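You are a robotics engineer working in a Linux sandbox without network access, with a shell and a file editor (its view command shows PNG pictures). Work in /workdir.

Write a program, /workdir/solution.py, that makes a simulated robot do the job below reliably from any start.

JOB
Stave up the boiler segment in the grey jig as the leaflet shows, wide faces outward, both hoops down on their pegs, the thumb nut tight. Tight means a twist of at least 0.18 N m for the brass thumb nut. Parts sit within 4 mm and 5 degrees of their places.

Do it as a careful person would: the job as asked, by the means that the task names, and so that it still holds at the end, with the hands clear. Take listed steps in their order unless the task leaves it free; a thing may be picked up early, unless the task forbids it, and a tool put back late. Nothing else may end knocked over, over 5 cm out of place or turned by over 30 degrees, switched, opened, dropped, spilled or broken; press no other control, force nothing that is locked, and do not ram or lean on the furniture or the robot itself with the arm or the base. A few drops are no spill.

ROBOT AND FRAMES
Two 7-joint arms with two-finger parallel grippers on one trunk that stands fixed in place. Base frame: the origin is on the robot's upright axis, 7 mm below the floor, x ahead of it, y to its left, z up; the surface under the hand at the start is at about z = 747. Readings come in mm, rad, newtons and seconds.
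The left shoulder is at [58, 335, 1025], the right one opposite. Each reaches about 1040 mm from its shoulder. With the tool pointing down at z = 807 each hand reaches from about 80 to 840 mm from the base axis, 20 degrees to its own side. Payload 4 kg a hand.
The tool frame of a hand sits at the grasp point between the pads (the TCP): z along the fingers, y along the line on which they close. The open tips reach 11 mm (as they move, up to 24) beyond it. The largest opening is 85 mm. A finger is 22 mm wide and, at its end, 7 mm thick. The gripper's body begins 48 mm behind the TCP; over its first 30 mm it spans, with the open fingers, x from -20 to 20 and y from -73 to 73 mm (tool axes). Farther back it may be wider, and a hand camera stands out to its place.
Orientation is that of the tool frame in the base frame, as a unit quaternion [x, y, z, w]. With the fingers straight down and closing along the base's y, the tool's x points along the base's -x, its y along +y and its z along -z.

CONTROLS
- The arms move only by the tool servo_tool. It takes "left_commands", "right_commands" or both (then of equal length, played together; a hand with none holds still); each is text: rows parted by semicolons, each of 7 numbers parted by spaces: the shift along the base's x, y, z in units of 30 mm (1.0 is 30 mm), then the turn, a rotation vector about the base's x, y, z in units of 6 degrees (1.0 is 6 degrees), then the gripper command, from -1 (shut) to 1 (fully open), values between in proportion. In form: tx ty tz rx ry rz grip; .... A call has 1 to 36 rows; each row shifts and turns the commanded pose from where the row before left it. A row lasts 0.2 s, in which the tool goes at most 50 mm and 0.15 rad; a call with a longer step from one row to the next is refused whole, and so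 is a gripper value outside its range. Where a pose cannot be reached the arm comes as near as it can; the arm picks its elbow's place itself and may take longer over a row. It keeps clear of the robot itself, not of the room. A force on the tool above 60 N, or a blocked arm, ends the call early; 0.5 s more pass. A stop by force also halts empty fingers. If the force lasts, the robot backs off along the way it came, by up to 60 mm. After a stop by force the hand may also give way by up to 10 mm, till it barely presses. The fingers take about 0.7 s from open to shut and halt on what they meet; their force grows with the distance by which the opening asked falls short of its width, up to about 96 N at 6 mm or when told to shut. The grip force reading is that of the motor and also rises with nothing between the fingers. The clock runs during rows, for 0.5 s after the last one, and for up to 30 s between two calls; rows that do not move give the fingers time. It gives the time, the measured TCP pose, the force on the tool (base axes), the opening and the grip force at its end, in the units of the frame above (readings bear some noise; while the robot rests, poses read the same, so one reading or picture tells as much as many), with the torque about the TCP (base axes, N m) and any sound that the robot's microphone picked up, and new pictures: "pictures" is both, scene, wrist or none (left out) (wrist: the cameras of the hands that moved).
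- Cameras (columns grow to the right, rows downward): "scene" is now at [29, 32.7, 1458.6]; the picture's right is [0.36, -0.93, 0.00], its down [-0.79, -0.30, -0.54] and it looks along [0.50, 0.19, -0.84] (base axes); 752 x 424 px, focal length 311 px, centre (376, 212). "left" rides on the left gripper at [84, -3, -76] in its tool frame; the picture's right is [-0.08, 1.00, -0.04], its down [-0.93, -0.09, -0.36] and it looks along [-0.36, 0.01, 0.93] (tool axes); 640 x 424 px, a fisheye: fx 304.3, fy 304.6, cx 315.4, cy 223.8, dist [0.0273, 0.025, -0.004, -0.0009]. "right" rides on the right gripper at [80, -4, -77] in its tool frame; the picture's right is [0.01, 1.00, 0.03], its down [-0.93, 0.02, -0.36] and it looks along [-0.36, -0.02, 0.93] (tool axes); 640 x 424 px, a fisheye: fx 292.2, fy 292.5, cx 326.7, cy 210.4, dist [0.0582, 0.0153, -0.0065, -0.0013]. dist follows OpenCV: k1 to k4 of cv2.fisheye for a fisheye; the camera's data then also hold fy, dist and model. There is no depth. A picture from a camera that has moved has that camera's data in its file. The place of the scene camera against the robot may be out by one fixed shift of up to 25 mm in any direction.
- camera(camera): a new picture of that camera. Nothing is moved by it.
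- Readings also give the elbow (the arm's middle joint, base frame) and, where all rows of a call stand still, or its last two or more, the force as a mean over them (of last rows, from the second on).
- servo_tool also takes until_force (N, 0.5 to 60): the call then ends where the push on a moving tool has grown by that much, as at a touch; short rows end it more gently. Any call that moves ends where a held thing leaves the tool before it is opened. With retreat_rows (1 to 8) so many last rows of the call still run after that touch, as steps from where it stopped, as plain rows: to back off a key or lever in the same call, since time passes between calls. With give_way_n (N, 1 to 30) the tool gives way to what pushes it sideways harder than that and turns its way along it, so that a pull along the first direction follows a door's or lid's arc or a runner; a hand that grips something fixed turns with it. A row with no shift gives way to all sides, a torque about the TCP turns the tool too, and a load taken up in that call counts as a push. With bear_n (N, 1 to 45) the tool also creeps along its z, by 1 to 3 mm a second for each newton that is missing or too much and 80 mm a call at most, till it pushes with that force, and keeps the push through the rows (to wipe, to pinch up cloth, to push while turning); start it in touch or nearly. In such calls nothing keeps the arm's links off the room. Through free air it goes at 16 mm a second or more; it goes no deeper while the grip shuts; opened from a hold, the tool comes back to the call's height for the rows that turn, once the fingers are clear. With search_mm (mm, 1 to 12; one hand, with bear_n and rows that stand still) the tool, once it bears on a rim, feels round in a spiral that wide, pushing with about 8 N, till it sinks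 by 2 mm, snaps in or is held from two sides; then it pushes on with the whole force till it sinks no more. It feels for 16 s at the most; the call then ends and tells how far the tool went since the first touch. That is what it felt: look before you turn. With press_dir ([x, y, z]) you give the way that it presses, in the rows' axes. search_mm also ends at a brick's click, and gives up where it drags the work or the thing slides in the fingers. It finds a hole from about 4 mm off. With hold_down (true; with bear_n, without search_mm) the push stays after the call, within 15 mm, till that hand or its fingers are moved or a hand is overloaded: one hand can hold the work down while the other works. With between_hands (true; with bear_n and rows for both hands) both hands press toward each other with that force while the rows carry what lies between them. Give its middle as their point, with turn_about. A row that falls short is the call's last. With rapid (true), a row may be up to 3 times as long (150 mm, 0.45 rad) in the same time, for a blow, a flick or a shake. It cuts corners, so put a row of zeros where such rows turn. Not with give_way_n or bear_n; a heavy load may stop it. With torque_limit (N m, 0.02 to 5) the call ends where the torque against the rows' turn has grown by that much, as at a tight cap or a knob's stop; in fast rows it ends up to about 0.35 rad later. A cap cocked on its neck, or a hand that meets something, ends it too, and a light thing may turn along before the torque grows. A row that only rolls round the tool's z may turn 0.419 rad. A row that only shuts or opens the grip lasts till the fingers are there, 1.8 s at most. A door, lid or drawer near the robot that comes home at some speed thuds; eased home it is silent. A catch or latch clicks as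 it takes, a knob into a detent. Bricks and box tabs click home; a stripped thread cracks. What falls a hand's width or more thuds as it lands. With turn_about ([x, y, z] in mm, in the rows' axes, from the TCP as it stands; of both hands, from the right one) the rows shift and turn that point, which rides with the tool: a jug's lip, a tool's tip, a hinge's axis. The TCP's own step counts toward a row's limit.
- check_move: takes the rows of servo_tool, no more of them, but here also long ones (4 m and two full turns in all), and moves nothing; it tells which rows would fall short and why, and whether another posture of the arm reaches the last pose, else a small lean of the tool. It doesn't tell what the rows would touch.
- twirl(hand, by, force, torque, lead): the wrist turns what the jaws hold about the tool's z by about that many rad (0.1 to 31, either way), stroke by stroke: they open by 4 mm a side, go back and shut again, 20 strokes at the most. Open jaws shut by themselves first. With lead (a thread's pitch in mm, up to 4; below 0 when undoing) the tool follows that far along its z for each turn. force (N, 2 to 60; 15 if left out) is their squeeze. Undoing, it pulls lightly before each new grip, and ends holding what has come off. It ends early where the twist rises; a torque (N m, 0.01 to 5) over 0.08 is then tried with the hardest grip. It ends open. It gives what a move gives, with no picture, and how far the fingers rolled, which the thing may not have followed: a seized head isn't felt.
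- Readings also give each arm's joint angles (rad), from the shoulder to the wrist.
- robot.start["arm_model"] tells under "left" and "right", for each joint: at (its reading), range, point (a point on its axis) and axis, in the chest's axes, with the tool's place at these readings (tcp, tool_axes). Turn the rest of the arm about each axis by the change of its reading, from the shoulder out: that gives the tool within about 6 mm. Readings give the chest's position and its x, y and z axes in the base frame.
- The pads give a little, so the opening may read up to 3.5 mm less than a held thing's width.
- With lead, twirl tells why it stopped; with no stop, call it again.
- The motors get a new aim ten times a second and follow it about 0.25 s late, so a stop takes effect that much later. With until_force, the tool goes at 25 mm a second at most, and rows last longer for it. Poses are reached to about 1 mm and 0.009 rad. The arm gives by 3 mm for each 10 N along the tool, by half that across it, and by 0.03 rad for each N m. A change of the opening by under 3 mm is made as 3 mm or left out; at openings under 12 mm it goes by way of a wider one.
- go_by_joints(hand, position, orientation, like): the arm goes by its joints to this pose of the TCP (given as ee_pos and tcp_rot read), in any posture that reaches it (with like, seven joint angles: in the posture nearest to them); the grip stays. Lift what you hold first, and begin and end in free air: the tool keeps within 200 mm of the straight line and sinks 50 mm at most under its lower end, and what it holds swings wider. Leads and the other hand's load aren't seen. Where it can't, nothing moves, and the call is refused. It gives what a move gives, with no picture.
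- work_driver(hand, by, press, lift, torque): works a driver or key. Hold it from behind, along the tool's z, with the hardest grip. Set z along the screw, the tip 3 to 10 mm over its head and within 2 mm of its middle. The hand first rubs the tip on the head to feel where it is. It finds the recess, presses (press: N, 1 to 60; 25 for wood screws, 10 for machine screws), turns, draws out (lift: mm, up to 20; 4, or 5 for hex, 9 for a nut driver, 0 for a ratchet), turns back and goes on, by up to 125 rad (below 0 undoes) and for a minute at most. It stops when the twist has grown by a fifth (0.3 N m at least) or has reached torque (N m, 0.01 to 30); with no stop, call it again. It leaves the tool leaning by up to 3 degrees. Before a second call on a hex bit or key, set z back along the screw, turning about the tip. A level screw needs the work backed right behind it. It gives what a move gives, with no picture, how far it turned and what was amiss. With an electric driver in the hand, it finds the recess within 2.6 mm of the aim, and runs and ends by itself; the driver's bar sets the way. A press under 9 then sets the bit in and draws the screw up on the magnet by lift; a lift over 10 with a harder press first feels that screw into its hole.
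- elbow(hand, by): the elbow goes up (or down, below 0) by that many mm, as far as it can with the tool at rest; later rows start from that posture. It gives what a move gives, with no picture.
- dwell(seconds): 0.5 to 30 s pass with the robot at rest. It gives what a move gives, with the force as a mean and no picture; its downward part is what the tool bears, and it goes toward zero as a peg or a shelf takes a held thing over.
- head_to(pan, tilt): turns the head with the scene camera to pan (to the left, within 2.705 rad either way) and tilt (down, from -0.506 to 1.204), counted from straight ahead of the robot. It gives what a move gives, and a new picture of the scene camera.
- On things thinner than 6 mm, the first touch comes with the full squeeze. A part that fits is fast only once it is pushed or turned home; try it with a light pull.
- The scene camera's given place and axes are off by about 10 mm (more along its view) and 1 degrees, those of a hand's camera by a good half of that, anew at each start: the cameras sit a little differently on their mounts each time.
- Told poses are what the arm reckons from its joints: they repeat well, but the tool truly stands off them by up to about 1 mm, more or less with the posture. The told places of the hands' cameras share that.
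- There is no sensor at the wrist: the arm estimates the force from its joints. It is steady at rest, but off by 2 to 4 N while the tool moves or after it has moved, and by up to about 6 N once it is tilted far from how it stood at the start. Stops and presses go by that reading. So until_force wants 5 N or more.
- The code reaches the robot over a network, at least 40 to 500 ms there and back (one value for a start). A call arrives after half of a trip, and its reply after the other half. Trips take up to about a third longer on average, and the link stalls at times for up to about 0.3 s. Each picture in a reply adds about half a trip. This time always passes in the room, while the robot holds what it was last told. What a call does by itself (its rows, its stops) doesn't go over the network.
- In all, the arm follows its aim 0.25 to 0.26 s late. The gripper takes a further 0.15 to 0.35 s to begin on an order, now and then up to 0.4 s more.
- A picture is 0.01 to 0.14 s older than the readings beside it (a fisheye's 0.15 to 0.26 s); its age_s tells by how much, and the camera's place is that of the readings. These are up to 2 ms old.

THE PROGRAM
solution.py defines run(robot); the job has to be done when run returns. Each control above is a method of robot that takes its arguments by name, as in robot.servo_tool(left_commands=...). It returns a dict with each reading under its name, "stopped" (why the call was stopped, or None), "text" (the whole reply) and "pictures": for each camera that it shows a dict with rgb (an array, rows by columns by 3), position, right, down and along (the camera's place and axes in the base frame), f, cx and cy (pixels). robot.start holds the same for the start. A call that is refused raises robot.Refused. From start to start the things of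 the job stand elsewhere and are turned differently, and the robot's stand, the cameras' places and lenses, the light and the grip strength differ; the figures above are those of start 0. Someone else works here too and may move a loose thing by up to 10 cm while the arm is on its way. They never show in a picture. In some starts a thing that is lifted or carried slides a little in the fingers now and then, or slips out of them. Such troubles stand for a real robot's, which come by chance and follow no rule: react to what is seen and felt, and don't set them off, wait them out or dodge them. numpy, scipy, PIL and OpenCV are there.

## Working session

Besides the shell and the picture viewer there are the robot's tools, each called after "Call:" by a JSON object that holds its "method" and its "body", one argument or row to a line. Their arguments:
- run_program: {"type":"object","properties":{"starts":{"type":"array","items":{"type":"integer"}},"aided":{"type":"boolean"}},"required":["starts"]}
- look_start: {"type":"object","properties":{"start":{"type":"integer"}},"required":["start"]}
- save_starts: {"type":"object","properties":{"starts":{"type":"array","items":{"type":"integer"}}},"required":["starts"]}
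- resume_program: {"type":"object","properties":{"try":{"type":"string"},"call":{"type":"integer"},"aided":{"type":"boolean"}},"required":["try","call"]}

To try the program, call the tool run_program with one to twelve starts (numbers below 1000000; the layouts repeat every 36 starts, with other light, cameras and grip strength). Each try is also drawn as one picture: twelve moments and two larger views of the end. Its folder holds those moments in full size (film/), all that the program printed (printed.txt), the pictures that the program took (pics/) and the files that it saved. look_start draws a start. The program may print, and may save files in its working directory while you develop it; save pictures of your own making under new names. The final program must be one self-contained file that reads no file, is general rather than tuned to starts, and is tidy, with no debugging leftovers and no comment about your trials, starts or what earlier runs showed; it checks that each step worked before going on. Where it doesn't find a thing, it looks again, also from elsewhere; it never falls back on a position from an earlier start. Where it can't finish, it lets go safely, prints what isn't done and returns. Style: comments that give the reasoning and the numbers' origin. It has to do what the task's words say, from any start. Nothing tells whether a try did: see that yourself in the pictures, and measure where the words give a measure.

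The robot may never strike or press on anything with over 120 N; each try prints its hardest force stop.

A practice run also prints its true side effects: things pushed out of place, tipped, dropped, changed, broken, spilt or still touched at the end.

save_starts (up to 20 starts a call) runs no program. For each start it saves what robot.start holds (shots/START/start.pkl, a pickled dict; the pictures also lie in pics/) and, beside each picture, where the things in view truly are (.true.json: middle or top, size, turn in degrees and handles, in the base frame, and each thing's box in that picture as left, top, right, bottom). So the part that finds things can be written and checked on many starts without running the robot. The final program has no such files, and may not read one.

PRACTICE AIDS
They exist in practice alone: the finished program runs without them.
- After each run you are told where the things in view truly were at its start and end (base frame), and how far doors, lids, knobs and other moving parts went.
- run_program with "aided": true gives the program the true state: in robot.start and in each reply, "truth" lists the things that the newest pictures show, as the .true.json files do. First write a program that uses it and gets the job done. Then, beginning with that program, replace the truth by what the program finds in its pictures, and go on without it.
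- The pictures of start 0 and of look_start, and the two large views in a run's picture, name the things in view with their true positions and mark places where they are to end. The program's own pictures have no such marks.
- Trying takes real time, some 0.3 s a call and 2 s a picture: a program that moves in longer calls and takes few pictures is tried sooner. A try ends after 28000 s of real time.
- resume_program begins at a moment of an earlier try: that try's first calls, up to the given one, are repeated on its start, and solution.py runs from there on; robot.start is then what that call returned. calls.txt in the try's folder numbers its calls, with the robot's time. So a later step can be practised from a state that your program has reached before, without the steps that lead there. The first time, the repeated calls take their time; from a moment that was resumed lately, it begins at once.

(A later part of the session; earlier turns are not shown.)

```bash
cd /workdir/src; wc -l *; cat 1_shapes.py 2_vision.py
```

```text
  312 1_shapes.py
  247 2_vision.py
  178 3_arm.py
  221 4_bench.py
   92 5_find.py
  237 6_hand.py
  169 7_job.py
    9 9_run.py
 1465 total
"""Staves up the boiler segment in its jig, in the order of the leaflet.

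Everything is found by matching the edges of simple solid models against the hand cameras' pictures.
The jig serves as the calibration target for the cameras and gives the size of the kit. Each part is
looked at again just before it is gripped, again in the hand over the jig, and once more in its place.

Lengths are in mm and angles in degrees unless said otherwise. A pose is a 4 x 4 matrix.
"""
import itertools

import cv2
import numpy as np
from scipy.optimize import linear_sum_assignment
from scipy.spatial.transform import Rotation

X, Y, Z = np.eye(3)


class Failed(Exception):
    """A step did not work; the text says which."""


class Lost(Exception):
    """A thing is not where it was thought to be, or has left the hand, near this place."""

    def __init__(self, place):
        super().__init__()
        self.place = place


# ----------------------------------------------------------------------------------------------
# Poses
# ----------------------------------------------------------------------------------------------

def frame(axes=np.eye(3), origin=(0, 0, 0)):
    pose = np.eye(4)
    pose[:3, :3], pose[:3, 3] = axes, origin
    return pose


def shift(vector):
    return frame(origin=vector)


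def turn(vector, about=(0, 0, 0)):
    """The turn by a rotation vector in degrees, about a point."""
    axes = cv2.Rodrigues(np.radians(np.asarray(vector, float)))[0]
    return frame(axes, about - axes @ about)


def turn_between(start, end):
    """The rotation vector in degrees that takes one pose's axes to another's."""
    return Rotation.from_matrix(end[:3, :3] @ start[:3, :3].T).as_rotvec(degrees=True)


def inverse(pose):
    return frame(pose[:3, :3].T, -pose[:3, 3] @ pose[:3, :3])


def apply(pose, points):
    return np.asarray(points, float) @ pose[:3, :3].T + pose[:3, 3]


def norm(vectors):
    return np.sqrt(np.sum(np.square(vectors), axis=-1))


def unit(vectors):
    return vectors / (norm(vectors)[..., None] + 1e-12)


def heading(degrees):
    return np.array([np.cos(np.radians(degrees)), np.sin(np.radians(degrees)), 0.0])


def bearing(vector):
    return np.degrees(np.arctan2(vector[1], vector[0]))


def wrap(degrees, period=360):
    return (degrees + period / 2) % period - period / 2


def angle(a, b):
    return np.degrees(np.arccos(np.clip(unit(a) @ unit(b), -1, 1)))


def swing(a, b):
    """The smallest rotation vector in degrees that takes direction a to direction b."""
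    return unit(np.cross(a, b)) * angle(a, b)


# ----------------------------------------------------------------------------------------------
# Solid models
# ----------------------------------------------------------------------------------------------

def polygon(sides, apothem):
    """A regular polygon with a flat toward x."""
    angles = (np.arange(sides) + 0.5) * 2 * np.pi / sides
    return np.c_[np.cos(angles), np.sin(angles)] * apothem / np.cos(np.pi / sides)


def rectangle(half_x, half_y):
    return np.array([(-half_x, -half_y), (half_x, -half_y), (half_x, half_y), (-half_x, half_y)])


class Solid:
    """A prism along z. Its outline is a radius or a convex polygon; a hole has the same form."""

    def __init__(self, bottom, top, outline, hole=0.0, at=(0, 0)):
        self.bottom, self.top, self.hole, self.at = bottom, top, hole, np.array(at, float)
        self.radius = outline if np.isscalar(outline) else None
        self.corners = polygon(24, outline * np.cos(np.pi / 24)) if self.radius else np.array(outline, float)
        self.sides = np.roll(self.corners, -1, 0) - self.corners
        self.normals = unit(np.c_[self.sides[:, 1], -self.sides[:, 0]])
        self.offsets = np.sum(self.normals * self.corners, 1)
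        self.middle = np.r_[self.at, (bottom + top) / 2]
        self.extent = np.hypot(norm(self.corners).max(), (top - bottom) / 2)
        self.fixed_edges = np.vstack([self._rims(1.0), self._uprights(self.corners[:4 * (len(self.corners) == 4)])]
                                     + [self._rims(hole / (self.radius or self.offsets[0]))] * bool(hole))

    def _rims(self, factor):
        """Rows of point and tangent along the top and bottom rims; short edges are sampled closer."""
        if self.radius:
            angles = np.linspace(0, 2 * np.pi, int(10 + self.radius * factor), endpoint=False)
            points = np.c_[np.cos(angles), np.sin(angles)] * self.radius
            tangents = np.c_[-np.sin(angles), np.cos(angles)]
        else:
            counts = np.maximum(1, np.sqrt(norm(self.sides) * factor)).astype(int)
            along = np.concatenate([(np.arange(n) + 1) / (n + 1) for n in counts])[:, None]
            tangents = np.repeat(self.sides, counts, 0)
            points = np.repeat(self.corners, counts, 0) + along * tangents
        level = np.ones(len(points))
        return np.vstack([np.c_[points * factor + self.at, level * z, unit(tangents), level * 0]
                          for z in (self.bottom, self.top)])

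    def _uprights(self, feet):
        heights = np.linspace(self.bottom, self.top, int(3 + (self.top - self.bottom) / 7))[1:-1]
        return np.array([[*(foot + self.at), z, *Z] for foot in feet for z in heights]).reshape(-1, 6)

    def edges(self, eye):
        """The sharp edges, and for a round or many-sided solid its outline as seen from the eye."""
        if len(self.corners) == 4:
            return self.fixed_edges
        eye = eye[:2] - self.at
        rays = self.corners - eye
        spread = np.arctan2(rays[:, 0] * eye[1] - rays[:, 1] * eye[0], -rays @ eye)
        return np.vstack([self.fixed_edges, self._uprights(self.corners[[spread.argmin(), spread.argmax()]])])

    def hides(self, points, eye, skin):
        """Which points' lines of sight pass through the solid, less a skin of this thickness."""
        def span(room, rate):
            ratio = room / np.where(np.abs(rate) < 1e-9, 1e-9, rate)
            return np.where(rate <= -1e-9, ratio, 0).max(1), np.where(rate > -1e-9, ratio, 1).min(1)

        sight = eye - points
        depth, rate = (points[:, :2] - self.at) @ self.normals.T, sight[:, :2] @ self.normals.T
        enter, leave = span(np.c_[self.offsets - depth, self.top - points[:, 2], points[:, 2] - self.bottom] - skin,
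                            np.c_[rate, sight[:, 2], -sight[:, 2]])
        hidden = enter < leave
        if self.hole:
            hole_in, hole_out = span(self.hole + skin - depth, rate)
            hidden &= (enter < hole_in) | (leave > hole_out)
        return hidden

    def distance(self, points):
        """How far points lie outside the solid (negative inside)."""
        flat = points[..., :2] - self.at
        if len(self.corners) == 4:
            beyond = np.abs(flat) - np.abs(self.corners).max(0)
            across = norm(np.maximum(beyond, 0)) + np.minimum(beyond.max(-1), 0)
        else:
            radius = norm(flat)
            across = radius - norm(self.corners[0])
            if self.hole:
                across = np.maximum(across, self.hole - radius)
        along = np.maximum(points[..., 2] - self.top, self.bottom - points[..., 2])
        return np.hypot(np.maximum(across, 0), np.maximum(along, 0)) + np.minimum(np.maximum(across, along), 0)


class Shape:
    """A kind of thing. It looks the same again after a turn by `period` about its z (0: it is round)."""

    def __init__(self, name, period, solids):
        self.name, self.period, self.solids = name, period, solids
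        self.hull = np.vstack([solid.fixed_edges[:, :3] for solid in solids]
                              + [[*(corner + solid.at), z] for solid in solids
                                 for corner in solid.corners for z in (solid.bottom, solid.top)])
        self.height = self.hull[:, 2].max()
        self.middle = Z * (self.height + self.hull[:, 2].min()) / 2
        self.extent = norm(self.hull - self.middle).max()


# The kit at its nominal size, as measured with calibrated close-up pictures. Origins lie at the
# middle of the underside; the jig's lies on top of its plate, with x toward a tall peg.
PLATE, RING_TOP, POST_TOP, STUD_TOP = 12.6, 15.7, 96.9, 114.7
PEG_CIRCLE, SHORT_PEG, TALL_PEG = 65.0, 28.2, 54.6
DISC_TOP = 11.6
JIG = Shape("jig", 180, [
    Solid(-PLATE, 0, rectangle(76.7, 76.7)), Solid(0, RING_TOP, polygon(12, 52.8), hole=44.6),
    Solid(0, POST_TOP, 7.44), Solid(POST_TOP, STUD_TOP, 3.9),
    *(Solid(0, TALL_PEG, 4.53, at=(side * PEG_CIRCLE, 0)) for side in (1, -1)),
    *(Solid(0, SHORT_PEG, 4.53, at=(0, side * PEG_CIRCLE)) for side in (1, -1))])
FORMER = Shape("former", 0, [Solid(0.5, DISC_TOP - 0.8, 38.3, hole=7.94), Solid(DISC_TOP, 24.5, 13.85, hole=7.94)])
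SLEEVE = Shape("sleeve", 0, [Solid(0, 51.0, 12.2, hole=7.96)])
NUT = Shape("thumb nut", 0, [Solid(0, 4.0, 8.3, hole=3.8), Solid(4.0, 17.1, 15.6, hole=3.8)])
HOOP = Shape("hoop", 180, [Solid(0, 13.0, polygon(12, 50.4), hole=44.8),
                           *(Solid(0, 13.0, rectangle(12.6, 7.2), at=(side * 60.7, 0)) for side in (1, -1))])
# The wide face of a stave looks toward its -y.
STAVE = Shape("stave", 360, [Solid(0, 87.0, [(-11.35, -2.38), (11.35, -2.38), (10.05, 2.38), (-10.05, 2.38)])])
RACK = Shape("rack", 180, [Solid(0, 14.7, rectangle(54.6, 33.8))])
SLOTS = [np.array([33.95 * column, 20.75 * row, 3.9]) for row in (-1, 1) for column in (-1, 0, 1)]
FULL_RACK = Shape("rack", 180, RACK.solids + [Solid(z, z + STAVE.height, rectangle(11, 2.38), at=(x, y))
                                              for x, y, z in SLOTS])
STICK = Shape("wax stick", 0, [Solid(0, 46.0, 5.5)])
# These are the same with either end up.
REVERSIBLE = (SLEEVE, HOOP, STAVE)


class Thing:
    """A shape at a pose. `size` is its scale against the nominal shape."""

    def __init__(self, shape, pose, size=1.0):
        self.shape, self.pose, self.size = shape, pose, size
        self.support = 0.0

    def at(self, pose):
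        return Thing(self.shape, pose, self.size)

    def world(self, points):
        return apply(self.pose, np.asarray(points) * self.size)

    def local(self, points):
        return (points - self.pose[:3, 3]) @ self.pose[:3, :3] / self.size

    @property
    def origin(self):
        return self.pose[:3, 3]

    @property
    def axis(self):
        return self.pose[:3, 2]

    @property
    def middle(self):
        return self.world(self.shape.middle)

    @property
    def hull(self):
        return self.world(self.shape.hull)

    @property
    def end_for_end(self):
        return turn(Y * 180, self.shape.middle * self.size)

    def resting(self, attitude):
        """The pose with these axes in which the thing's middle is over the origin and it touches z = 0."""
        turned = self.at(frame(attitude[:3, :3]))
        return shift(-np.r_[turned.middle[:2], turned.hull[:, 2].min()]) @ turned.pose

    def hides(self, points, eye, skin=0.15):
        points, eye = self.local(points), self.local(eye)
        sight = unit(eye - points)
        hidden = np.zeros(len(points), bool)
        for solid in self.shape.solids:
            away = solid.middle - eye
            near = ~hidden & (away @ away - (sight @ away) ** 2 < solid.extent ** 2)
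            if near.any():
                hidden[near] = solid.hides(points[near], eye, skin)
        return hidden

    def edges(self, eye, others=()):
        """Points and tangents of the edges that can be seen from the eye."""
        rows = np.vstack([solid.edges(self.local(eye)) for solid in self.shape.solids])
        points, tangents = self.world(rows[:, :3]), rows[:, 3:] @ self.pose[:3, :3].T
        for thing in [self, *(other for other in others if other is not self)]:
            seen = ~thing.hides(points, eye)
            points, tangents = points[seen], tangents[seen]
        return points, tangents

    def distance(self, points):
        points = self.local(points)
        return self.size * np.min([solid.distance(points) for solid in self.shape.solids], axis=0)


# Half the width of a finger pad.
PAD = 11.0


def fingertip(opening):
    """How far the tips reach beyond the TCP: they swing on links of 57.5 mm, from 11 mm when open."""
    return np.sqrt(57.5 ** 2 - (opening / 2 - 5.5) ** 2) - 34.0


def finger_balls(opening):
    """Both fingers as rows of centre and radius in the tool frame: pads of 22 x 7 mm, then the links."""
    tip, half = fingertip(opening), opening / 2
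    balls = [(x, half + 3.5, tip - back, 3.6) for x in (-8, -4, 0, 4, 8) for back in (3, 8, 14, 20, 26, 32)]
    balls += [(x, half + out, tip - back, radius) for x in (-6, 6) for out, back, radius
              in ((7, 24, 5), (8, 33, 6), (9, 44, 8), (18, 47, 8), (26, 52, 8))]
    balls += [(x, (half + 26) * (1 - part) + 60 * part, (tip - 52) * (1 - part) - 72 * part, 10)
              for x in (-8, 8) for part in (0.3, 0.65, 1)]
    balls += [(x, (half + 9) * (1 - part) + 14 * part, (tip - 44) * (1 - part) - 77 * part, 8)
              for x in (-12, 12) for part in (0.2, 0.45, 0.7)]
    return np.vstack([balls, np.array(balls) * (1, -1, 1, 1)])


# Behind the fingers: the palm, the wrist, the camera on its bracket, and the plug opposite to it.
BODY_BALLS = np.array([(0, 0, -95, 40), (0, 0, -135, 46), (0, 0, -185, 50), (0, 0, -245, 50), (0, 0, -309, 60),
                       (86, 0, -86, 24), (62, 0, -112, 22), (50, 0, -160, 36), (-55, 0, -110, 22)], float)


# ----------------------------------------------------------------------------------------------
# Seeing
# ----------------------------------------------------------------------------------------------

# Shares of a model's edge points that find an edge: a chance fit over several views stays under SURE.
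# LIKELY is enough for a thing that is expected at just that place.
SURE, LIKELY = 0.56, 0.42


def sample(image, pixels, how=cv2.INTER_LINEAR):
    pixels = pixels.astype(np.float32)
    return cv2.remap(image, pixels[..., 0], pixels[..., 1], how)


class Offset:
    """A small correction to a camera's told pose, in the camera's own frame."""

    def __init__(self):
        self.pose = np.eye(4)


class View:
    """One picture with its camera. `mount` is shared by a camera's views, `drift` is this view's own."""

    def __init__(self, picture, mount, tool=None, opening=None):
        left, _, right = np.linalg.svd(np.array([picture[key] for key in ("right", "down", "along")]).T)
        self.told = frame(left @ right, picture["position"])
        self.mount, self.drift, self.tool = mount, Offset(), tool
        self.focal = np.array([picture["f"], picture.get("fy", picture["f"])])
        self.centre = np.array([picture["cx"], picture["cy"]])
        self.bend = picture.get("dist") if picture.get("model") == "fisheye" else None
        self.rgb = np.array(picture["rgb"], np.uint8)
        self.clear = self._clear_part(opening)

    def _clear_part(self, opening):
        """The pixels that show the room: not the border, the fisheye's dark rim or the own fingers."""
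        rows, columns = np.indices(self.rgb.shape[:2])
        clear = np.zeros(rows.shape, np.uint8)
        clear[4:-4, 4:-4] = 1
        if self.tool is not None:
            clear[np.hypot(columns - self.centre[0], rows - self.centre[1]) > 305] = 0
            balls = finger_balls(opening)
            centres = apply(self.tool, balls[:, :3])
            radii = self.focal[0] * balls[:, 3] / norm(centres - self.eye) + 2
            for pixel, radius in zip(self.project(centres), radii):
                cv2.circle(clear, tuple(np.rint(pixel).astype(int).tolist()), int(radius), 0, -1)
        return clear

    @property
    def pose(self):
        return self.told @ self.mount.pose @ self.drift.pose

    @property
    def eye(self):
        return self.pose[:3, 3]

    def project(self, points):
        seen = apply(inverse(self.pose), points)
        if self.bend is None:
            return self.centre + self.focal * seen[..., :2] / np.maximum(seen[..., 2:], 1e-3)
        off_axis = norm(seen[..., :2]) + 1e-9
        theta = np.arctan2(off_axis, seen[..., 2])
        bent = theta * np.polyval([*self.bend[::-1], 1], np.minimum(theta, 1.4) ** 2)
        return self.centre + self.focal * seen[..., :2] * (bent / off_axis)[..., None]

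    def shows(self, points):
        return sample(self.clear, self.project(np.atleast_2d(points))[None], cv2.INTER_NEAREST)[0] > 0

    def edge_map(self, blur, known):
        """Per pixel: the doubled angle of the edge there as a vector of length 0 to 1, and 1 if clear.

        Each edge is scaled by its own contrast, so that light and colours hardly matter. The edges of
        the known things are left out."""
        image = cv2.GaussianBlur(self.rgb.astype(np.float32), (0, 0), 0.8)
        dx, dy = (cv2.Scharr(image, -1, *order) / 32 for order in ((1, 0), (0, 1)))
        xx, xy, yy = (np.einsum("ijk,ijk->ij", a, b) for a, b in ((dx, dx), (dx, dy), (dy, dy)))
        grain = 4 * np.median((xx + yy)[self.clear > 0]) + 4
        contrast = cv2.dilate(xx + yy, np.ones((3, 3))) + grain
        edges = np.dstack([xx - yy, 2 * xy]) * (self.clear / contrast)[..., None]
        for thing in known:
            points, tangents = thing.edges(self.eye, known)
            dashes = self.project(np.stack([points - 4 * tangents, points + 4 * tangents], 1))
            cv2.polylines(edges, list(np.rint(dashes).astype(np.int32)), False, (0, 0), 3)
        edges = cv2.GaussianBlur(edges, (0, 0), blur) * np.hypot(1, blur / 0.8)
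        return np.dstack([edges / np.maximum(1, norm(edges))[..., None], self.clear]).astype(np.float32)

    def nearest_edges(self, pixels, normals, reach):
        """Along each normal: how far off the best edge within reach lies, and its weight from 0 to 1."""
        steps = np.arange(-reach - 1, reach + 1.01, 0.5)
        lines = pixels[:, None] + normals[:, None] * steps[:, None]
        image = cv2.GaussianBlur(self.rgb.astype(np.float32), (0, 0), 0.5)
        along = normals[:, None, ::-1] * (-1, 1)
        profile = np.mean([sample(image, lines + along * aside, cv2.INTER_CUBIC)
                           for aside in (-1.5, -0.5, 0.5, 1.5)], axis=0)
        slope = norm(profile[:, 2:] - profile[:, :-2])
        before, here, after = slope[:, :-2], slope[:, 1:-1], slope[:, 2:]
        merit = np.sqrt(here) * (here > before) * (here >= after) * np.exp(-0.7 * (steps[2:-2] / reach) ** 2)
        best = np.arange(len(pixels)), merit.argmax(1)
        vertex = 0.25 * (before - after)[best] / np.minimum((before - 2 * here + after)[best], -1e-6)
        # Grain alone makes slopes of about 4 grey levels a pixel.
        weight = np.clip((here[best] - 4) / 8, 0, 1) * (merit[best] > 0)
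        return steps[2:-2][best[1]] + np.clip(vertex, -0.5, 0.5), weight

    def match(self, thing, others, reach):
        """Pairs the thing's visible edge points with edges of the picture.

        Returns the points, how many pixels each moves across its edge per mm, the misses and the weights."""
        points, tangents = thing.edges(self.eye, others)
        if len(points):
            keep = self.shows(points) & (np.abs(np.sum(tangents * unit(points - self.eye), 1)) < 0.99)
            points, tangents = points[keep], tangents[keep]
        if not len(points):
            return points, points, np.zeros(0), np.zeros(0)
        pixels = self.project(points)
        rates = (self.project(points[:, None] + 0.01 * np.eye(3)) - pixels[:, None]) / 0.01
        normals = unit(np.einsum("ij,ijk->ik", tangents, rates))[:, ::-1] * (-1, 1)
        return (points, np.einsum("ijk,ik->ij", rates, normals), *self.nearest_edges(pixels, normals, reach))


class Freedom:
    """Lets a fit move a Thing or an Offset. `spread` is the doubt about its present pose: shifts and
    turns along the axes of `basis` (a camera's own for an Offset), then the relative size."""

    def __init__(self, target, shifts, turns, basis=None, size=0.0):
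        self.target, self.basis = target, basis
        self.spread = np.r_[np.broadcast_to(shifts, 3), np.radians(np.broadcast_to(turns, 3)), size]
        if basis is None and isinstance(target, Thing):
            self.basis = shift(target.middle)

    def effect(self, thing, view, points, rates):
        """Pixels that the matched points move for one spread of each freedom."""
        if self.target is thing:
            basis, sign = self.basis, 1
        elif self.target is view.mount or self.target is view.drift:
            basis, sign = view.pose, -1
        else:
            return np.zeros((len(points), 7))
        moments = np.cross(points - basis[:3, 3], rates)
        growth = np.sum((points - thing.origin) * rates, 1)
        return sign * np.c_[rates @ basis[:3, :3], moments @ basis[:3, :3], growth] * self.spread

    def move(self, step):
        step = step * self.spread
        change = shift(step[:3]) @ turn(np.degrees(step[3:6]))
        if self.basis is None:
            self.target.pose = self.target.pose @ change
        else:
            self.target.pose = self.basis @ change @ inverse(self.basis) @ self.target.pose
            self.target.size *= 1 + step[6]


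def fit(things, views, freedoms, others=(), reaches=(4, 3, 2, 1.5)):
    """Moves what is free until the things' edges lie on the pictures' edges (robust least squares).

    Leaves in each thing's `support` the share of its visible edge points that found an edge."""
    moved = np.zeros(7 * len(freedoms))
    for reach in reaches:
        matches = [(thing, view, *view.match(thing, [*things, *others], reach)) for thing in things for view in views]
        effects = np.vstack([np.hstack([freedom.effect(*match[:4]) for freedom in freedoms]) for match in matches])
        misses, weights = (np.concatenate([match[column] for match in matches]) for column in (4, 5))
        step = np.zeros_like(moved)
        for tolerance in reach * (0.2 + 0.5 ** np.arange(1, 8)):
            weighted = effects.T * (2 * weights / (1 + ((misses - effects @ step) / tolerance) ** 2))
            step = np.linalg.solve(weighted @ effects + np.eye(len(step)), weighted @ misses - moved)
        moved += step
        for freedom, part in zip(freedoms, step.reshape(-1, 7)):
            freedom.move(part)
    hits = weights * (np.abs(misses - effects @ step) < 0.8)
    for thing in things:
        own = np.concatenate([np.full(len(match[2]), match[0] is thing) for match in matches])
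        thing.support = hits[own].sum() / max(own.sum(), 12)


def drifts(views):
    """The arm's told pose is true to about half a mm, differently in each posture."""
    return [Freedom(view.drift, 0.4, 0.06) for view in views]


class EdgeSpace:
    """What several views say about edges over a patch of the bench, level by level.

    A cell holds a quadratic form whose value for a direction tells how well an edge in that direction,
    through that cell, agrees with the pictures. A shape is then tried at every cell at once."""

    PAIRS = ([0, 1, 2, 0, 0, 1], [0, 1, 2, 1, 2, 2])

    def __init__(self, views, patch, half, cell, known=()):
        self.views, self.patch, self.cell, self.known, self.levels = views, patch, cell, known, {}
        self.xs, self.ys = (np.arange(-side, side + cell, cell) for side in np.broadcast_to(half, 2))
        self.maps = [view.edge_map(max(0.6, 0.6 * cell * view.focal[0] / (view.eye[2] - patch[2, 3])), known)
                     for view in views]

    def level(self, index):
        if index not in self.levels:
            cells = np.dstack(np.broadcast_arrays(self.xs[None], self.ys[:, None], index * self.cell))
            total, count = 0, 0
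            first, second = self.PAIRS
            for view, edge_map in zip(self.views, self.maps):
                seen = sample(edge_map, view.project(apply(self.patch, cells)))
                camera = inverse(self.patch) @ view.pose
                rays = unit(cells - camera[:3, 3]).astype(np.float32)
                right, down, along = camera[:3, :3].T.astype(np.float32)
                # The picture's right and down, carried from the optical axis over to each ray.
                carry = (rays + along) / (1.001 + rays @ along)[..., None]
                right, down = (axis - carry * (rays @ axis)[..., None] for axis in (right, down))
                cosine, sine = seen[..., :1], seen[..., 1:2]
                total = total + (down[..., first] * (cosine * down - sine * right)[..., second]
                                 - right[..., first] * (cosine * right + sine * down)[..., second])
                count = count + seen[..., 2:]
            self.levels[index] = total / np.maximum(count, min(2, len(self.views)))
            for thing in self.known:
                self.levels[index][thing.distance(apply(self.patch, cells)) < -self.cell] = (-1, -1, -1, 0, 0, 0)
        return self.levels[index]

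    def scores(self, thing, heights):
        """How well the thing, posed over the patch's origin, fits when shifted to each height and cell."""
        eyes = [thing.middle + 300 * Z + 130 * heading(way) for way in (30, 150, 270)]
        points, tangents = (np.vstack(part) for part in zip(*(thing.edges(eye) for eye in eyes)))
        forms = tangents[:, self.PAIRS[0]] * tangents[:, self.PAIRS[1]] * (1, 1, 1, 2, 2, 2)
        cells, owner = np.unique(np.rint(points / self.cell).astype(int), axis=0, return_inverse=True)
        weights = np.zeros((len(cells), 6), np.float32)
        # From above an upright edge is seen much shortened, and counts that much less.
        np.add.at(weights, owner.ravel(), forms / np.sum(1 - 0.75 * tangents[:, 2] ** 2))
        rim = np.abs(cells[:, :2]).max()
        rows, columns = len(self.ys) - 2 * rim, len(self.xs) - 2 * rim
        for height in heights:
            raised = cells + (rim, rim, round(height / self.cell))
            yield np.pad(sum(self.level(z)[y:y + rows, x:x + columns] @ weight
                             for (x, y, z), weight in zip(raised, weights)), rim)

    def search(self, thing, poses, count, heights=(0,)):
        """The best few unlike places for the thing in any of these poses, as new things with their score."""
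        found = []
        for pose in poses:
            for height, scores in zip(heights, self.scores(thing.at(pose), heights)):
                peaks = np.argwhere((scores == cv2.dilate(scores, np.ones((9, 9)))) & (scores > 0.05))
                for row, column in peaks[np.argsort(-scores[tuple(peaks.T)])[:min(count, 6)]]:
                    found.append(thing.at(self.patch @ shift((self.xs[column], self.ys[row], height)) @ pose))
                    found[-1].support = scores[row, column]
        best = []
        for guess in sorted(found, key=lambda guess: -guess.support):
            if len(best) < count and all(norm(guess.middle - other.middle) > 4 * self.cell
                                         or angle(guess.axis, other.axis) > 20 for other in best):
                best.append(guess)
        return best
```

```bash
cd /workdir/src; cat 3_arm.py 4_bench.py
```

```text
# ----------------------------------------------------------------------------------------------
# Moving
# ----------------------------------------------------------------------------------------------

DOWN = frame(np.diag([-1.0, 1.0, -1.0]))
# Link lengths from the robot's arm model. The stretched arm reaches 735 mm to the wrist.
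UPPER_ARM, FOREARM, HAND = 420.8, 314.4, 309.4
REACH = 724.0
# A row may go 50 mm and 0.15 rad.
ROW_MM, ROW_DEGREES = 45.0, 8.3
OPEN, SHUT = 85.0, 0.0
# The joints of a parked arm with its elbow straight up, from which `Arm.posture` holds good.
PARKED_JOINTS = [-0.3, -0.1, 0.0, 1.9, 0.0, 1.35, -1.3]
# About where the camera sits in the tool frame, and a line of sight that passes the fingers.
CAMERA, FREE_SIGHT = np.array([82.0, 0, -76]), np.array([-0.21, 0, 0.98])


def pointing(yaw, lean=(0, 0, 0)):
    """The tool pointing down, turned about the upright and then leant by a rotation vector."""
    return turn(lean) @ turn(Z * yaw) @ DOWN


def yaw_and_lean(tool):
    lean = swing(-Z, tool[:3, 2])
    return bearing(-(turn(-lean) @ tool)[:3, 0]), lean


def between(start, end, part):
    return frame((turn(turn_between(start, end) * part) @ start)[:3, :3],
                 start[:3, 3] + part * (end[:3, 3] - start[:3, 3]))


def ramp(value, begin, limit):
    """A cost that is 0 before `begin`, grows to 1 at `limit` and is infinite past it."""
    part = (value - begin) / (limit - begin)
    return np.where(part > 1, np.inf, np.maximum(part, 0) ** 2)


class Link:
    """The robot, with its newest reply."""

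    def __init__(self, robot):
        self.robot, self.reply = robot, robot.start

    def call(self, control, **arguments):
        try:
            reply = getattr(self.robot, control)(**arguments)
        except self.robot.Refused as refusal:
            raise Failed(f"{control} was refused: {refusal}") from refusal
        self.reply = {**self.reply, **reply}
        return reply


class Arm:
    """One arm with its gripper and camera. Rows are steps, so it keeps track of the commanded pose."""

    def __init__(self, link, side):
        self.link, self.side = link, side
        self.outward = 1 if side == "left" else -1
        self.shoulder = np.array(link.reply["chest position"]) + (59, 335 * self.outward, 0)
        # Parked, the hand is beside the trunk and high, with the camera to the outside.
        self.home = shift(self.shoulder + (250, 80 * self.outward, 40)) @ pointing(-90 * self.outward)
        self.aim, self.opening = self.tool, min(self.width, OPEN)
        self.mount = Offset()
        self.first_view = View(link.reply["pictures"][side], self.mount, self.tool, self.width)
        # What the hand holds, that thing's pose in the tool frame, and the opening it makes.
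        self.load = self.held = self.held_width = None

    def reading(self, name):
        return np.array(self.link.reply[f"{self.side}_{name}"], float)

    @property
    def tool(self):
        return frame(Rotation.from_quat(self.reading("tcp_rot")).as_matrix(), self.reading("ee_pos"))

    @property
    def width(self):
        return float(self.reading("gripper_width"))

    @property
    def carried(self):
        return self.tool @ self.held

    def posture(self, tools):
        """For tool poses: the wrist, its distance from the shoulder, its bend and its roll.

        The arm keeps its elbow about 30 degrees outward of straight up."""
        wrists = tools[..., :3, 3] - HAND * tools[..., :3, 2]
        stretch = norm(wrists - self.shoulder)
        line, length = unit(wrists - self.shoulder), np.clip(stretch, 150, UPPER_ARM + FOREARM - 1)[..., None]
        along = (UPPER_ARM ** 2 - FOREARM ** 2 + length ** 2) / (2 * length)
        up = unit(Z - line * line[..., 2:])
        aside = (0.87 * up + 0.5 * self.outward * np.cross(up, line)) * np.sqrt(np.abs(UPPER_ARM ** 2 - along ** 2))
        forearm = np.einsum("...i,...ij->...j", unit(line * (length - along) - aside), tools[..., :3, :3])
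        bend = np.degrees(np.arccos(np.clip(forearm[..., 2], -1, 1)))
        return wrists, stretch, bend, np.degrees(np.arctan2(forearm[..., 1], forearm[..., 0]))

    def strain(self, tools):
        """How near tool poses come to the arm's limits; infinite where it cannot take them.

        The wrist bends by 117 and rolls by 175 degrees at most; the margins allow for another elbow."""
        wrists, stretch, bend, roll = self.posture(tools)
        return (ramp(stretch, 660, REACH) + ramp(stretch, 400, 310) + ramp(wrists[..., 0], 300, 190)
                + ramp(bend, 100, 113) + ramp(bend, 40, 20) + ramp(np.abs(roll), 115, 155))

    def commands(self, rows):
        text = ";".join(" ".join(f"{value:.5f}" for value in (*row, self.opening / 42.5 - 1)) for row in rows)
        return {self.side + "_commands": text}

    def follow(self, path, step=ROW_MM, rest=0, **options):
        """Goes through the tool poses at `step` mm a row, then rests for some rows.

        Returns whether the move ran to its end."""
        rows, poses = [], [self.aim]
        for goal in path:
            start = poses[-1]
            move, twist = goal[:3, 3] - start[:3, 3], turn_between(start, goal)
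            count = int(max(norm(move) / step, norm(twist) / min(ROW_DEGREES, step / 2))) + 1
            rows += [np.r_[move / 30, twist / 6] / count] * count
            poses += [between(start, goal, (index + 1) / count) for index in range(count)]
        rows += [np.zeros(6)] * rest
        poses += poses[-1:] * rest
        for first in range(0, len(rows), 36):
            reply = self.link.call("servo_tool", **self.commands(rows[first:first + 36]), **options)
            self.aim = poses[first:first + 37][-1]
            cut_short = reply["stopped"] or "the commanded pose" in reply["text"] or "out of reach" in reply["text"]
            if cut_short or "bear_n" in options:
                self._take_up_aim(reply["text"], poses[first:first + 37])
            elif norm(self.reading("contact_force")) < 5:
                # The commanded pose creeps by tenths of a mm a call, and a free tool sticks within 0.8 mm of it.
                lag = norm((self.aim - self.tool)[:3, 3])
                self.aim = between(self.tool, self.aim, min(0.5, 0.8 / (lag + 1e-6)))
            self.check_load()
            if cut_short:
                return False
        return True

    def unwind(self):
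        """Parks by way of the joints, which also puts right an arm that stands twisted."""
        self.link.call("go_by_joints", hand=self.side, position=self.home[:3, 3].tolist(), like=PARKED_JOINTS,
                       orientation=Rotation.from_matrix(self.home[:3, :3]).as_quat().tolist())
        self.aim = self.tool

    def check_load(self):
        if self.load and ("left the tool" in self.link.reply["text"] or self.width < self.held_width - 3):
            place, self.load = self.load.at(self.carried).middle, None
            raise Lost(place)

    def _take_up_aim(self, text, poses):
        """After a touch the commanded pose stays on the rows' line; after other stops it is the measured one."""
        self.aim = self.tool
        if "on the row" in text:
            here, stops = self.tool[:3, 3], []
            for start, end in itertools.pairwise(poses):
                line = end[:3, 3] - start[:3, 3]
                stops.append(between(start, end, np.clip((here - start[:3, 3]) @ line / (line @ line + 1e-9), -1, 1)))
            self.aim = min(stops, key=lambda stop: norm(stop[:3, 3] - here))

    def go(self, tool, step=ROW_MM, **options):
        return self.follow([tool], step, **options)

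    def nudge(self, vector, step=ROW_MM, **options):
        return self.go(shift(vector) @ self.aim, step, **options)

    def carry(self, pose, step, **options):
        """Moves the load toward a pose."""
        return self.go(pose @ inverse(self.held), step, **options)

    def grip(self, opening):
        self.opening = opening
        self.follow([], rest=1)

    def view(self):
        reply = self.link.call("camera", camera=self.side)
        self.check_load()
        return View(reply["pictures"][self.side], self.mount, self.tool, self.width)


class Bench:
    """The two arms and what they know about the things on the bench."""

    def __init__(self, robot):
        self.link = Link(robot)
        self.arms = [Arm(self.link, side) for side in ("left", "right")]
        self.jig = None
        self.things, self.fitted = [], []
        self.active = None

    @property
    def size(self):
        return self.jig.size

    @property
    def top(self):
        """The bench top under the jig: x to the right, y toward the leaflet."""
        return shift(self.jig.origin - Z * PLATE * self.size) @ turn(Z * bearing(self.jig.pose[:3, 0]))

    @property
    def level(self):
        return self.jig.origin[2] - PLATE * self.size

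    def all(self, shape):
        return [thing for thing in self.things if thing.shape is shape]

    # Free movement -----------------------------------------------------------------------------

    def clearance(self, tools, balls, ignore=()):
        """For each tool pose, the least room between these balls on the tool and the known things."""
        centres = np.einsum("nij,kj->nki", tools[:, :3, :3], balls[:, :3]) + tools[:, None, :3, 3]
        room = np.full(centres.shape[:2], 100.0)
        for thing in self.things:
            if thing not in ignore:
                near = norm(centres - thing.middle) < thing.shape.extent * thing.size + balls[:, 3] + 30
                room[near] = np.minimum(room[near], thing.distance(centres[near]))
        return np.minimum((room - balls[:, 3]).min(1), 30)

    def trespass(self, tools, opening):
        """How far the hand reaches behind the kit, where the leaflet stands and leans back."""
        balls, tools = np.vstack([finger_balls(opening), BODY_BALLS]), inverse(self.top) @ tools
        centres = np.einsum("nij,kj->nki", tools[:, :3, :3], balls[:, :3]) + tools[:, None, :3, 3]
        return np.maximum((centres[..., 1] + balls[:, 3] - 0.25 * centres[..., 2]).max(1) - 180, 0)

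    def bulk(self, arm):
        """The hand and its load as balls in the tool frame."""
        balls = [finger_balls(arm.width), finger_balls(max(arm.opening, arm.width * bool(arm.load))), BODY_BALLS]
        if arm.load:
            hull = arm.load.at(arm.held).world(arm.load.shape.hull[::2])
            balls.append(np.c_[hull, np.zeros(len(hull))])
        return np.vstack(balls)

    def route(self, arm, start, end):
        """Tool poses that go up, across and down, as low as clears everything.

        Where the arm is too short the tool leans toward the shoulder, about its lowest point."""
        balls = self.bulk(arm)

        def fitted(tool, height):
            for _ in range(60):
                centres = apply(tool, balls[:, :3])
                lowest = np.argmin(centres[:, 2] - balls[:, 3])
                rise = Z * max(0, height - centres[lowest, 2] + balls[lowest, 3])
                tool, pivot = shift(rise) @ tool, centres[lowest] + rise
                wrist, stretch, _, _ = arm.posture(tool)
                if stretch < REACH + 3:
                    break
                tool = turn(unit(np.cross(wrist - pivot, arm.shoulder - pivot)) * (stretch - REACH - 2.5) / 7, pivot) @ tool
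            return tool

        def climb(tool, height):
            rise = height - np.min(apply(tool, balls[:, :3])[:, 2] - balls[:, 3])
            return [fitted(tool, level) for level in np.linspace(height - rise, height, int(max(rise, 0) / 35) + 2)[1:]]

        (first_yaw, first_lean), (last_yaw, last_lean) = yaw_and_lean(start), yaw_and_lean(end)
        short_way = wrap(last_yaw - first_yaw)
        line = end[:3, 3] - start[:3, 3]
        for yaw in (short_way, short_way - np.copysign(360, short_way)):
            count = int(max(norm(line) / 42, np.hypot(yaw, norm(last_lean - first_lean)) / 7.5)) + 1
            straight = [shift(start[:3, 3] + part * line)
                        @ pointing(first_yaw + part * yaw, first_lean + part * (last_lean - first_lean))
                        for part in np.arange(1, count + 1) / count]
            # Just over the staves, just over the stud, and well over all.
            for height in self.level + np.array([112, 143, 175]) * self.size:
                across = [fitted(tool, height) for tool in straight]
                path = climb(start, height) + across + climb(end, height)[-2::-1] + [end]
                if np.abs(np.diff(arm.posture(np.array([start] + path))[3])).max() > 180:
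                    break
                dense = [between(a, b, part) for a, b in itertools.pairwise([fitted(start, height)] + across)
                         for part in (0.25, 0.5, 0.75, 1)]
                if self.clearance(np.array(dense), balls, [arm.load]).min() > 10:
                    return [b for a, b in itertools.pairwise([start] + path) if not np.allclose(a, b, atol=1e-6)]
        raise Failed(f"the {arm.side} arm has no way to where it is wanted")

    def travel(self, arm, tool, opening=None):
        """Takes one hand to a pose in free air, with the other one out of the way."""
        for other in self.arms:
            if other is not arm:
                self.park(other)
        self.active = arm
        self.move(arm, tool, opening)

    def move(self, arm, tool, opening=None):
        if opening is not None:
            arm.opening = opening
        # The rest lets the arm settle: a picture may be a quarter of a second older than its pose.
        if not arm.follow(self.route(arm, arm.aim, tool), rest=3):
            raise Failed(f"the {arm.side} arm was stopped on its way")

    def park(self, arm):
        if norm((arm.aim - arm.home)[:3, 3]) > 20:
            self.move(arm, arm.home)

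    # Looking -----------------------------------------------------------------------------------

    def viewpoint(self, target, distance, arms, unlike=()):
        """The arm and tool pose that best show a point, from another side than the views in `unlike`."""
        leans = [np.zeros(3)] + [heading(way) * lean for way in range(0, 360, 45) for lean in (15, 30)]
        stand_off = shift(-CAMERA - distance * FREE_SIGHT)
        tools = np.array([shift(target) @ pointing(yaw, lean) @ stand_off for yaw in range(0, 360, 30) for lean in leans])
        tools[:, 2, 3] = np.maximum(tools[:, 2, 3], self.level + 135 * self.size)
        sights = unit(tools[:, :3] @ np.r_[CAMERA, 1] - target)
        costs = (ramp(self.clearance(tools, np.vstack([finger_balls(OPEN), BODY_BALLS])), 25, 15)
                 + self.trespass(tools, OPEN) / 5 + 4 * (1 - sights[:, 2]))
        for view in unlike:
            costs += 3 * np.exp(-(norm(sights - unit(view.eye - target)) / 0.45) ** 2)
        options = []
        for arm in arms:
            effort = np.abs(arm.posture(tools)[3] - arm.posture(arm.aim)[3]) / 200
            total = costs + arm.strain(tools) + effort + norm(tools[:, :3, 3] - arm.aim[:3, 3]) / 600
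            options.append((total.min(), arm, tools[total.argmin()]))
        cost, arm, tool = min(options, key=lambda option: option[0])
        if not np.isfinite(cost):
            raise Failed("no hand can look at a place on the bench")
        return arm, tool

    def look_at(self, target, distance=220, unlike=()):
        arm, tool = self.viewpoint(target, distance, [arm for arm in self.arms if not arm.load], unlike)
        self.travel(arm, tool, OPEN)
        return arm.view()

    def first_views(self):
        """Pictures to find the jig in: those at the start, then with the hands moved about."""
        for arm in self.arms:
            yield arm.first_view
        for step in ((60, 40, 0), (-160, 40, 0)):
            for arm in self.arms:
                arm.nudge(np.array(step) * (1, arm.outward, 1), rest=2)
                yield arm.view()

    def find_jig(self):
        for view in self.first_views():
            # All that the arms can reach ahead, at the height of a work bench.
            space = EdgeSpace([view], shift((560, 0, 750)), (360, 480), 5)
            guesses = space.search(Thing(JIG, np.eye(4), 1.02), [turn(Z * yaw) for yaw in range(0, 180, 10)], 3)
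            guesses += [guess.at(guess.pose @ turn(Z * 90)) for guess in guesses]
            for guess in guesses * 2:
                fit([guess], [view], [Freedom(guess, (8, 8, 15), (0, 0, 6))], reaches=(5, 3, 1.5))
            self.jig = max(guesses, key=lambda guess: guess.support)
            if self.jig.support > 0.65:
                self.things = [self.jig]
                self.face_jig()
                return
        raise Failed("the jig was not found")

    def face_jig(self):
        """The jig looks the same after half a turn; its y is to point away from the robot."""
        if self.jig.pose[:2, 1] @ self.jig.origin[:2] < 0:
            self.jig.pose = self.jig.pose @ turn(Z * 180)

    def calibration_poses(self, arm):
        """Views of the jig spread over the wrist's roll, each leaning another way.

        They are near and far by turns, which tells the jig's size from the camera's place."""
        leans = [heading(way) * lean for way in range(0, 360, 30) for lean in (10, 25)]
        turns = np.array([shift(self.jig.origin + 15 * Z) @ pointing(yaw, lean)
                          for yaw in range(0, 360, 15) for lean in leans])
        rolls = np.array([120, 60, 0, -60, -120]) * np.sign(arm.posture(arm.aim)[3] + 1e-6)
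        chosen = []
        for roll, distance in zip(rolls, (340, 250, 250, 340, 250)):
            tools = turns @ shift(-CAMERA - distance * FREE_SIGHT)
            costs = (arm.strain(tools) + self.trespass(tools, OPEN) / 5 + ramp(tools[:, 2, 3] - self.level, 195, 180)
                     + ((arm.posture(tools)[3] - roll) / 25) ** 2
                     + sum(2 * np.exp(-(norm(tools[:, :3, 2] - tool[:3, 2]) / 0.45) ** 2) for tool in chosen))
            if np.isfinite(costs.min()):
                chosen.append(tools[costs.argmin()])
        return chosen

    def lock_on(self, view):
        """The jig as one uncalibrated view shows it, or None."""
        guesses = EdgeSpace([view], self.jig.pose, 125, 3).search(self.jig, [np.eye(4)], 1, range(-36, 37, 6))
        for guess in guesses * 2:
            fit([guess], [view], [Freedom(guess, (6, 6, 15), 1)], reaches=(5, 3, 1.5))
        best = max(guesses, key=lambda guess: guess.support, default=None)
        return best if best and best.support > SURE else None

    def calibrate(self, views):
        """Finds the jig's pose and size together with how the two cameras truly sit on the hands.

        Their told places are about 5 mm and half a degree off, far more than the parts' play."""
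        seen = [(view, jig) for view in views if (jig := self.lock_on(view))]
        views = [view for view, _ in seen]
        if min(sum(view.mount is arm.mount for view in views) for arm in self.arms) < 4:
            raise Failed("the jig was not seen well enough to calibrate the cameras")
        # A linear first guess. Unknown: the jig's origin and growth, then each mount's shift and turn.
        rows = []
        for view, jig in seen:
            axes, sight = view.told[:3, :3], jig.origin - view.eye
            mount = np.c_[axes, np.cross(axes.T, sight).T]
            rows.append(np.c_[np.eye(3), -sight, np.hstack([-mount * (view.mount is arm.mount) for arm in self.arms])])
        rows = np.vstack(rows + [np.diag(1 / np.r_[[1e6] * 3, 0.05, ([5] * 3 + [0.01] * 3) * 2])])
        guess = np.linalg.lstsq(rows, np.concatenate([jig.origin for _, jig in seen] + [np.zeros(16)]), rcond=None)[0]
        self.jig.pose[:3, 3], self.jig.size = guess[:3], self.size * (1 + guess[3])
        for arm, mount in zip(self.arms, guess[4:].reshape(2, 6)):
            arm.mount.pose = shift(mount[:3]) @ turn(np.degrees(mount[3:]))
        for reaches in ((5, 4, 3), (2, 1.5, 1.5)):
            fit([self.jig], views, [Freedom(self.jig, 5, (0, 0, 2), size=0.02), *drifts(views),
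                                    *(Freedom(arm.mount, 4, 0.7) for arm in self.arms)], reaches=reaches)
        if self.jig.support < SURE:
            raise Failed("the views of the jig do not agree")
```

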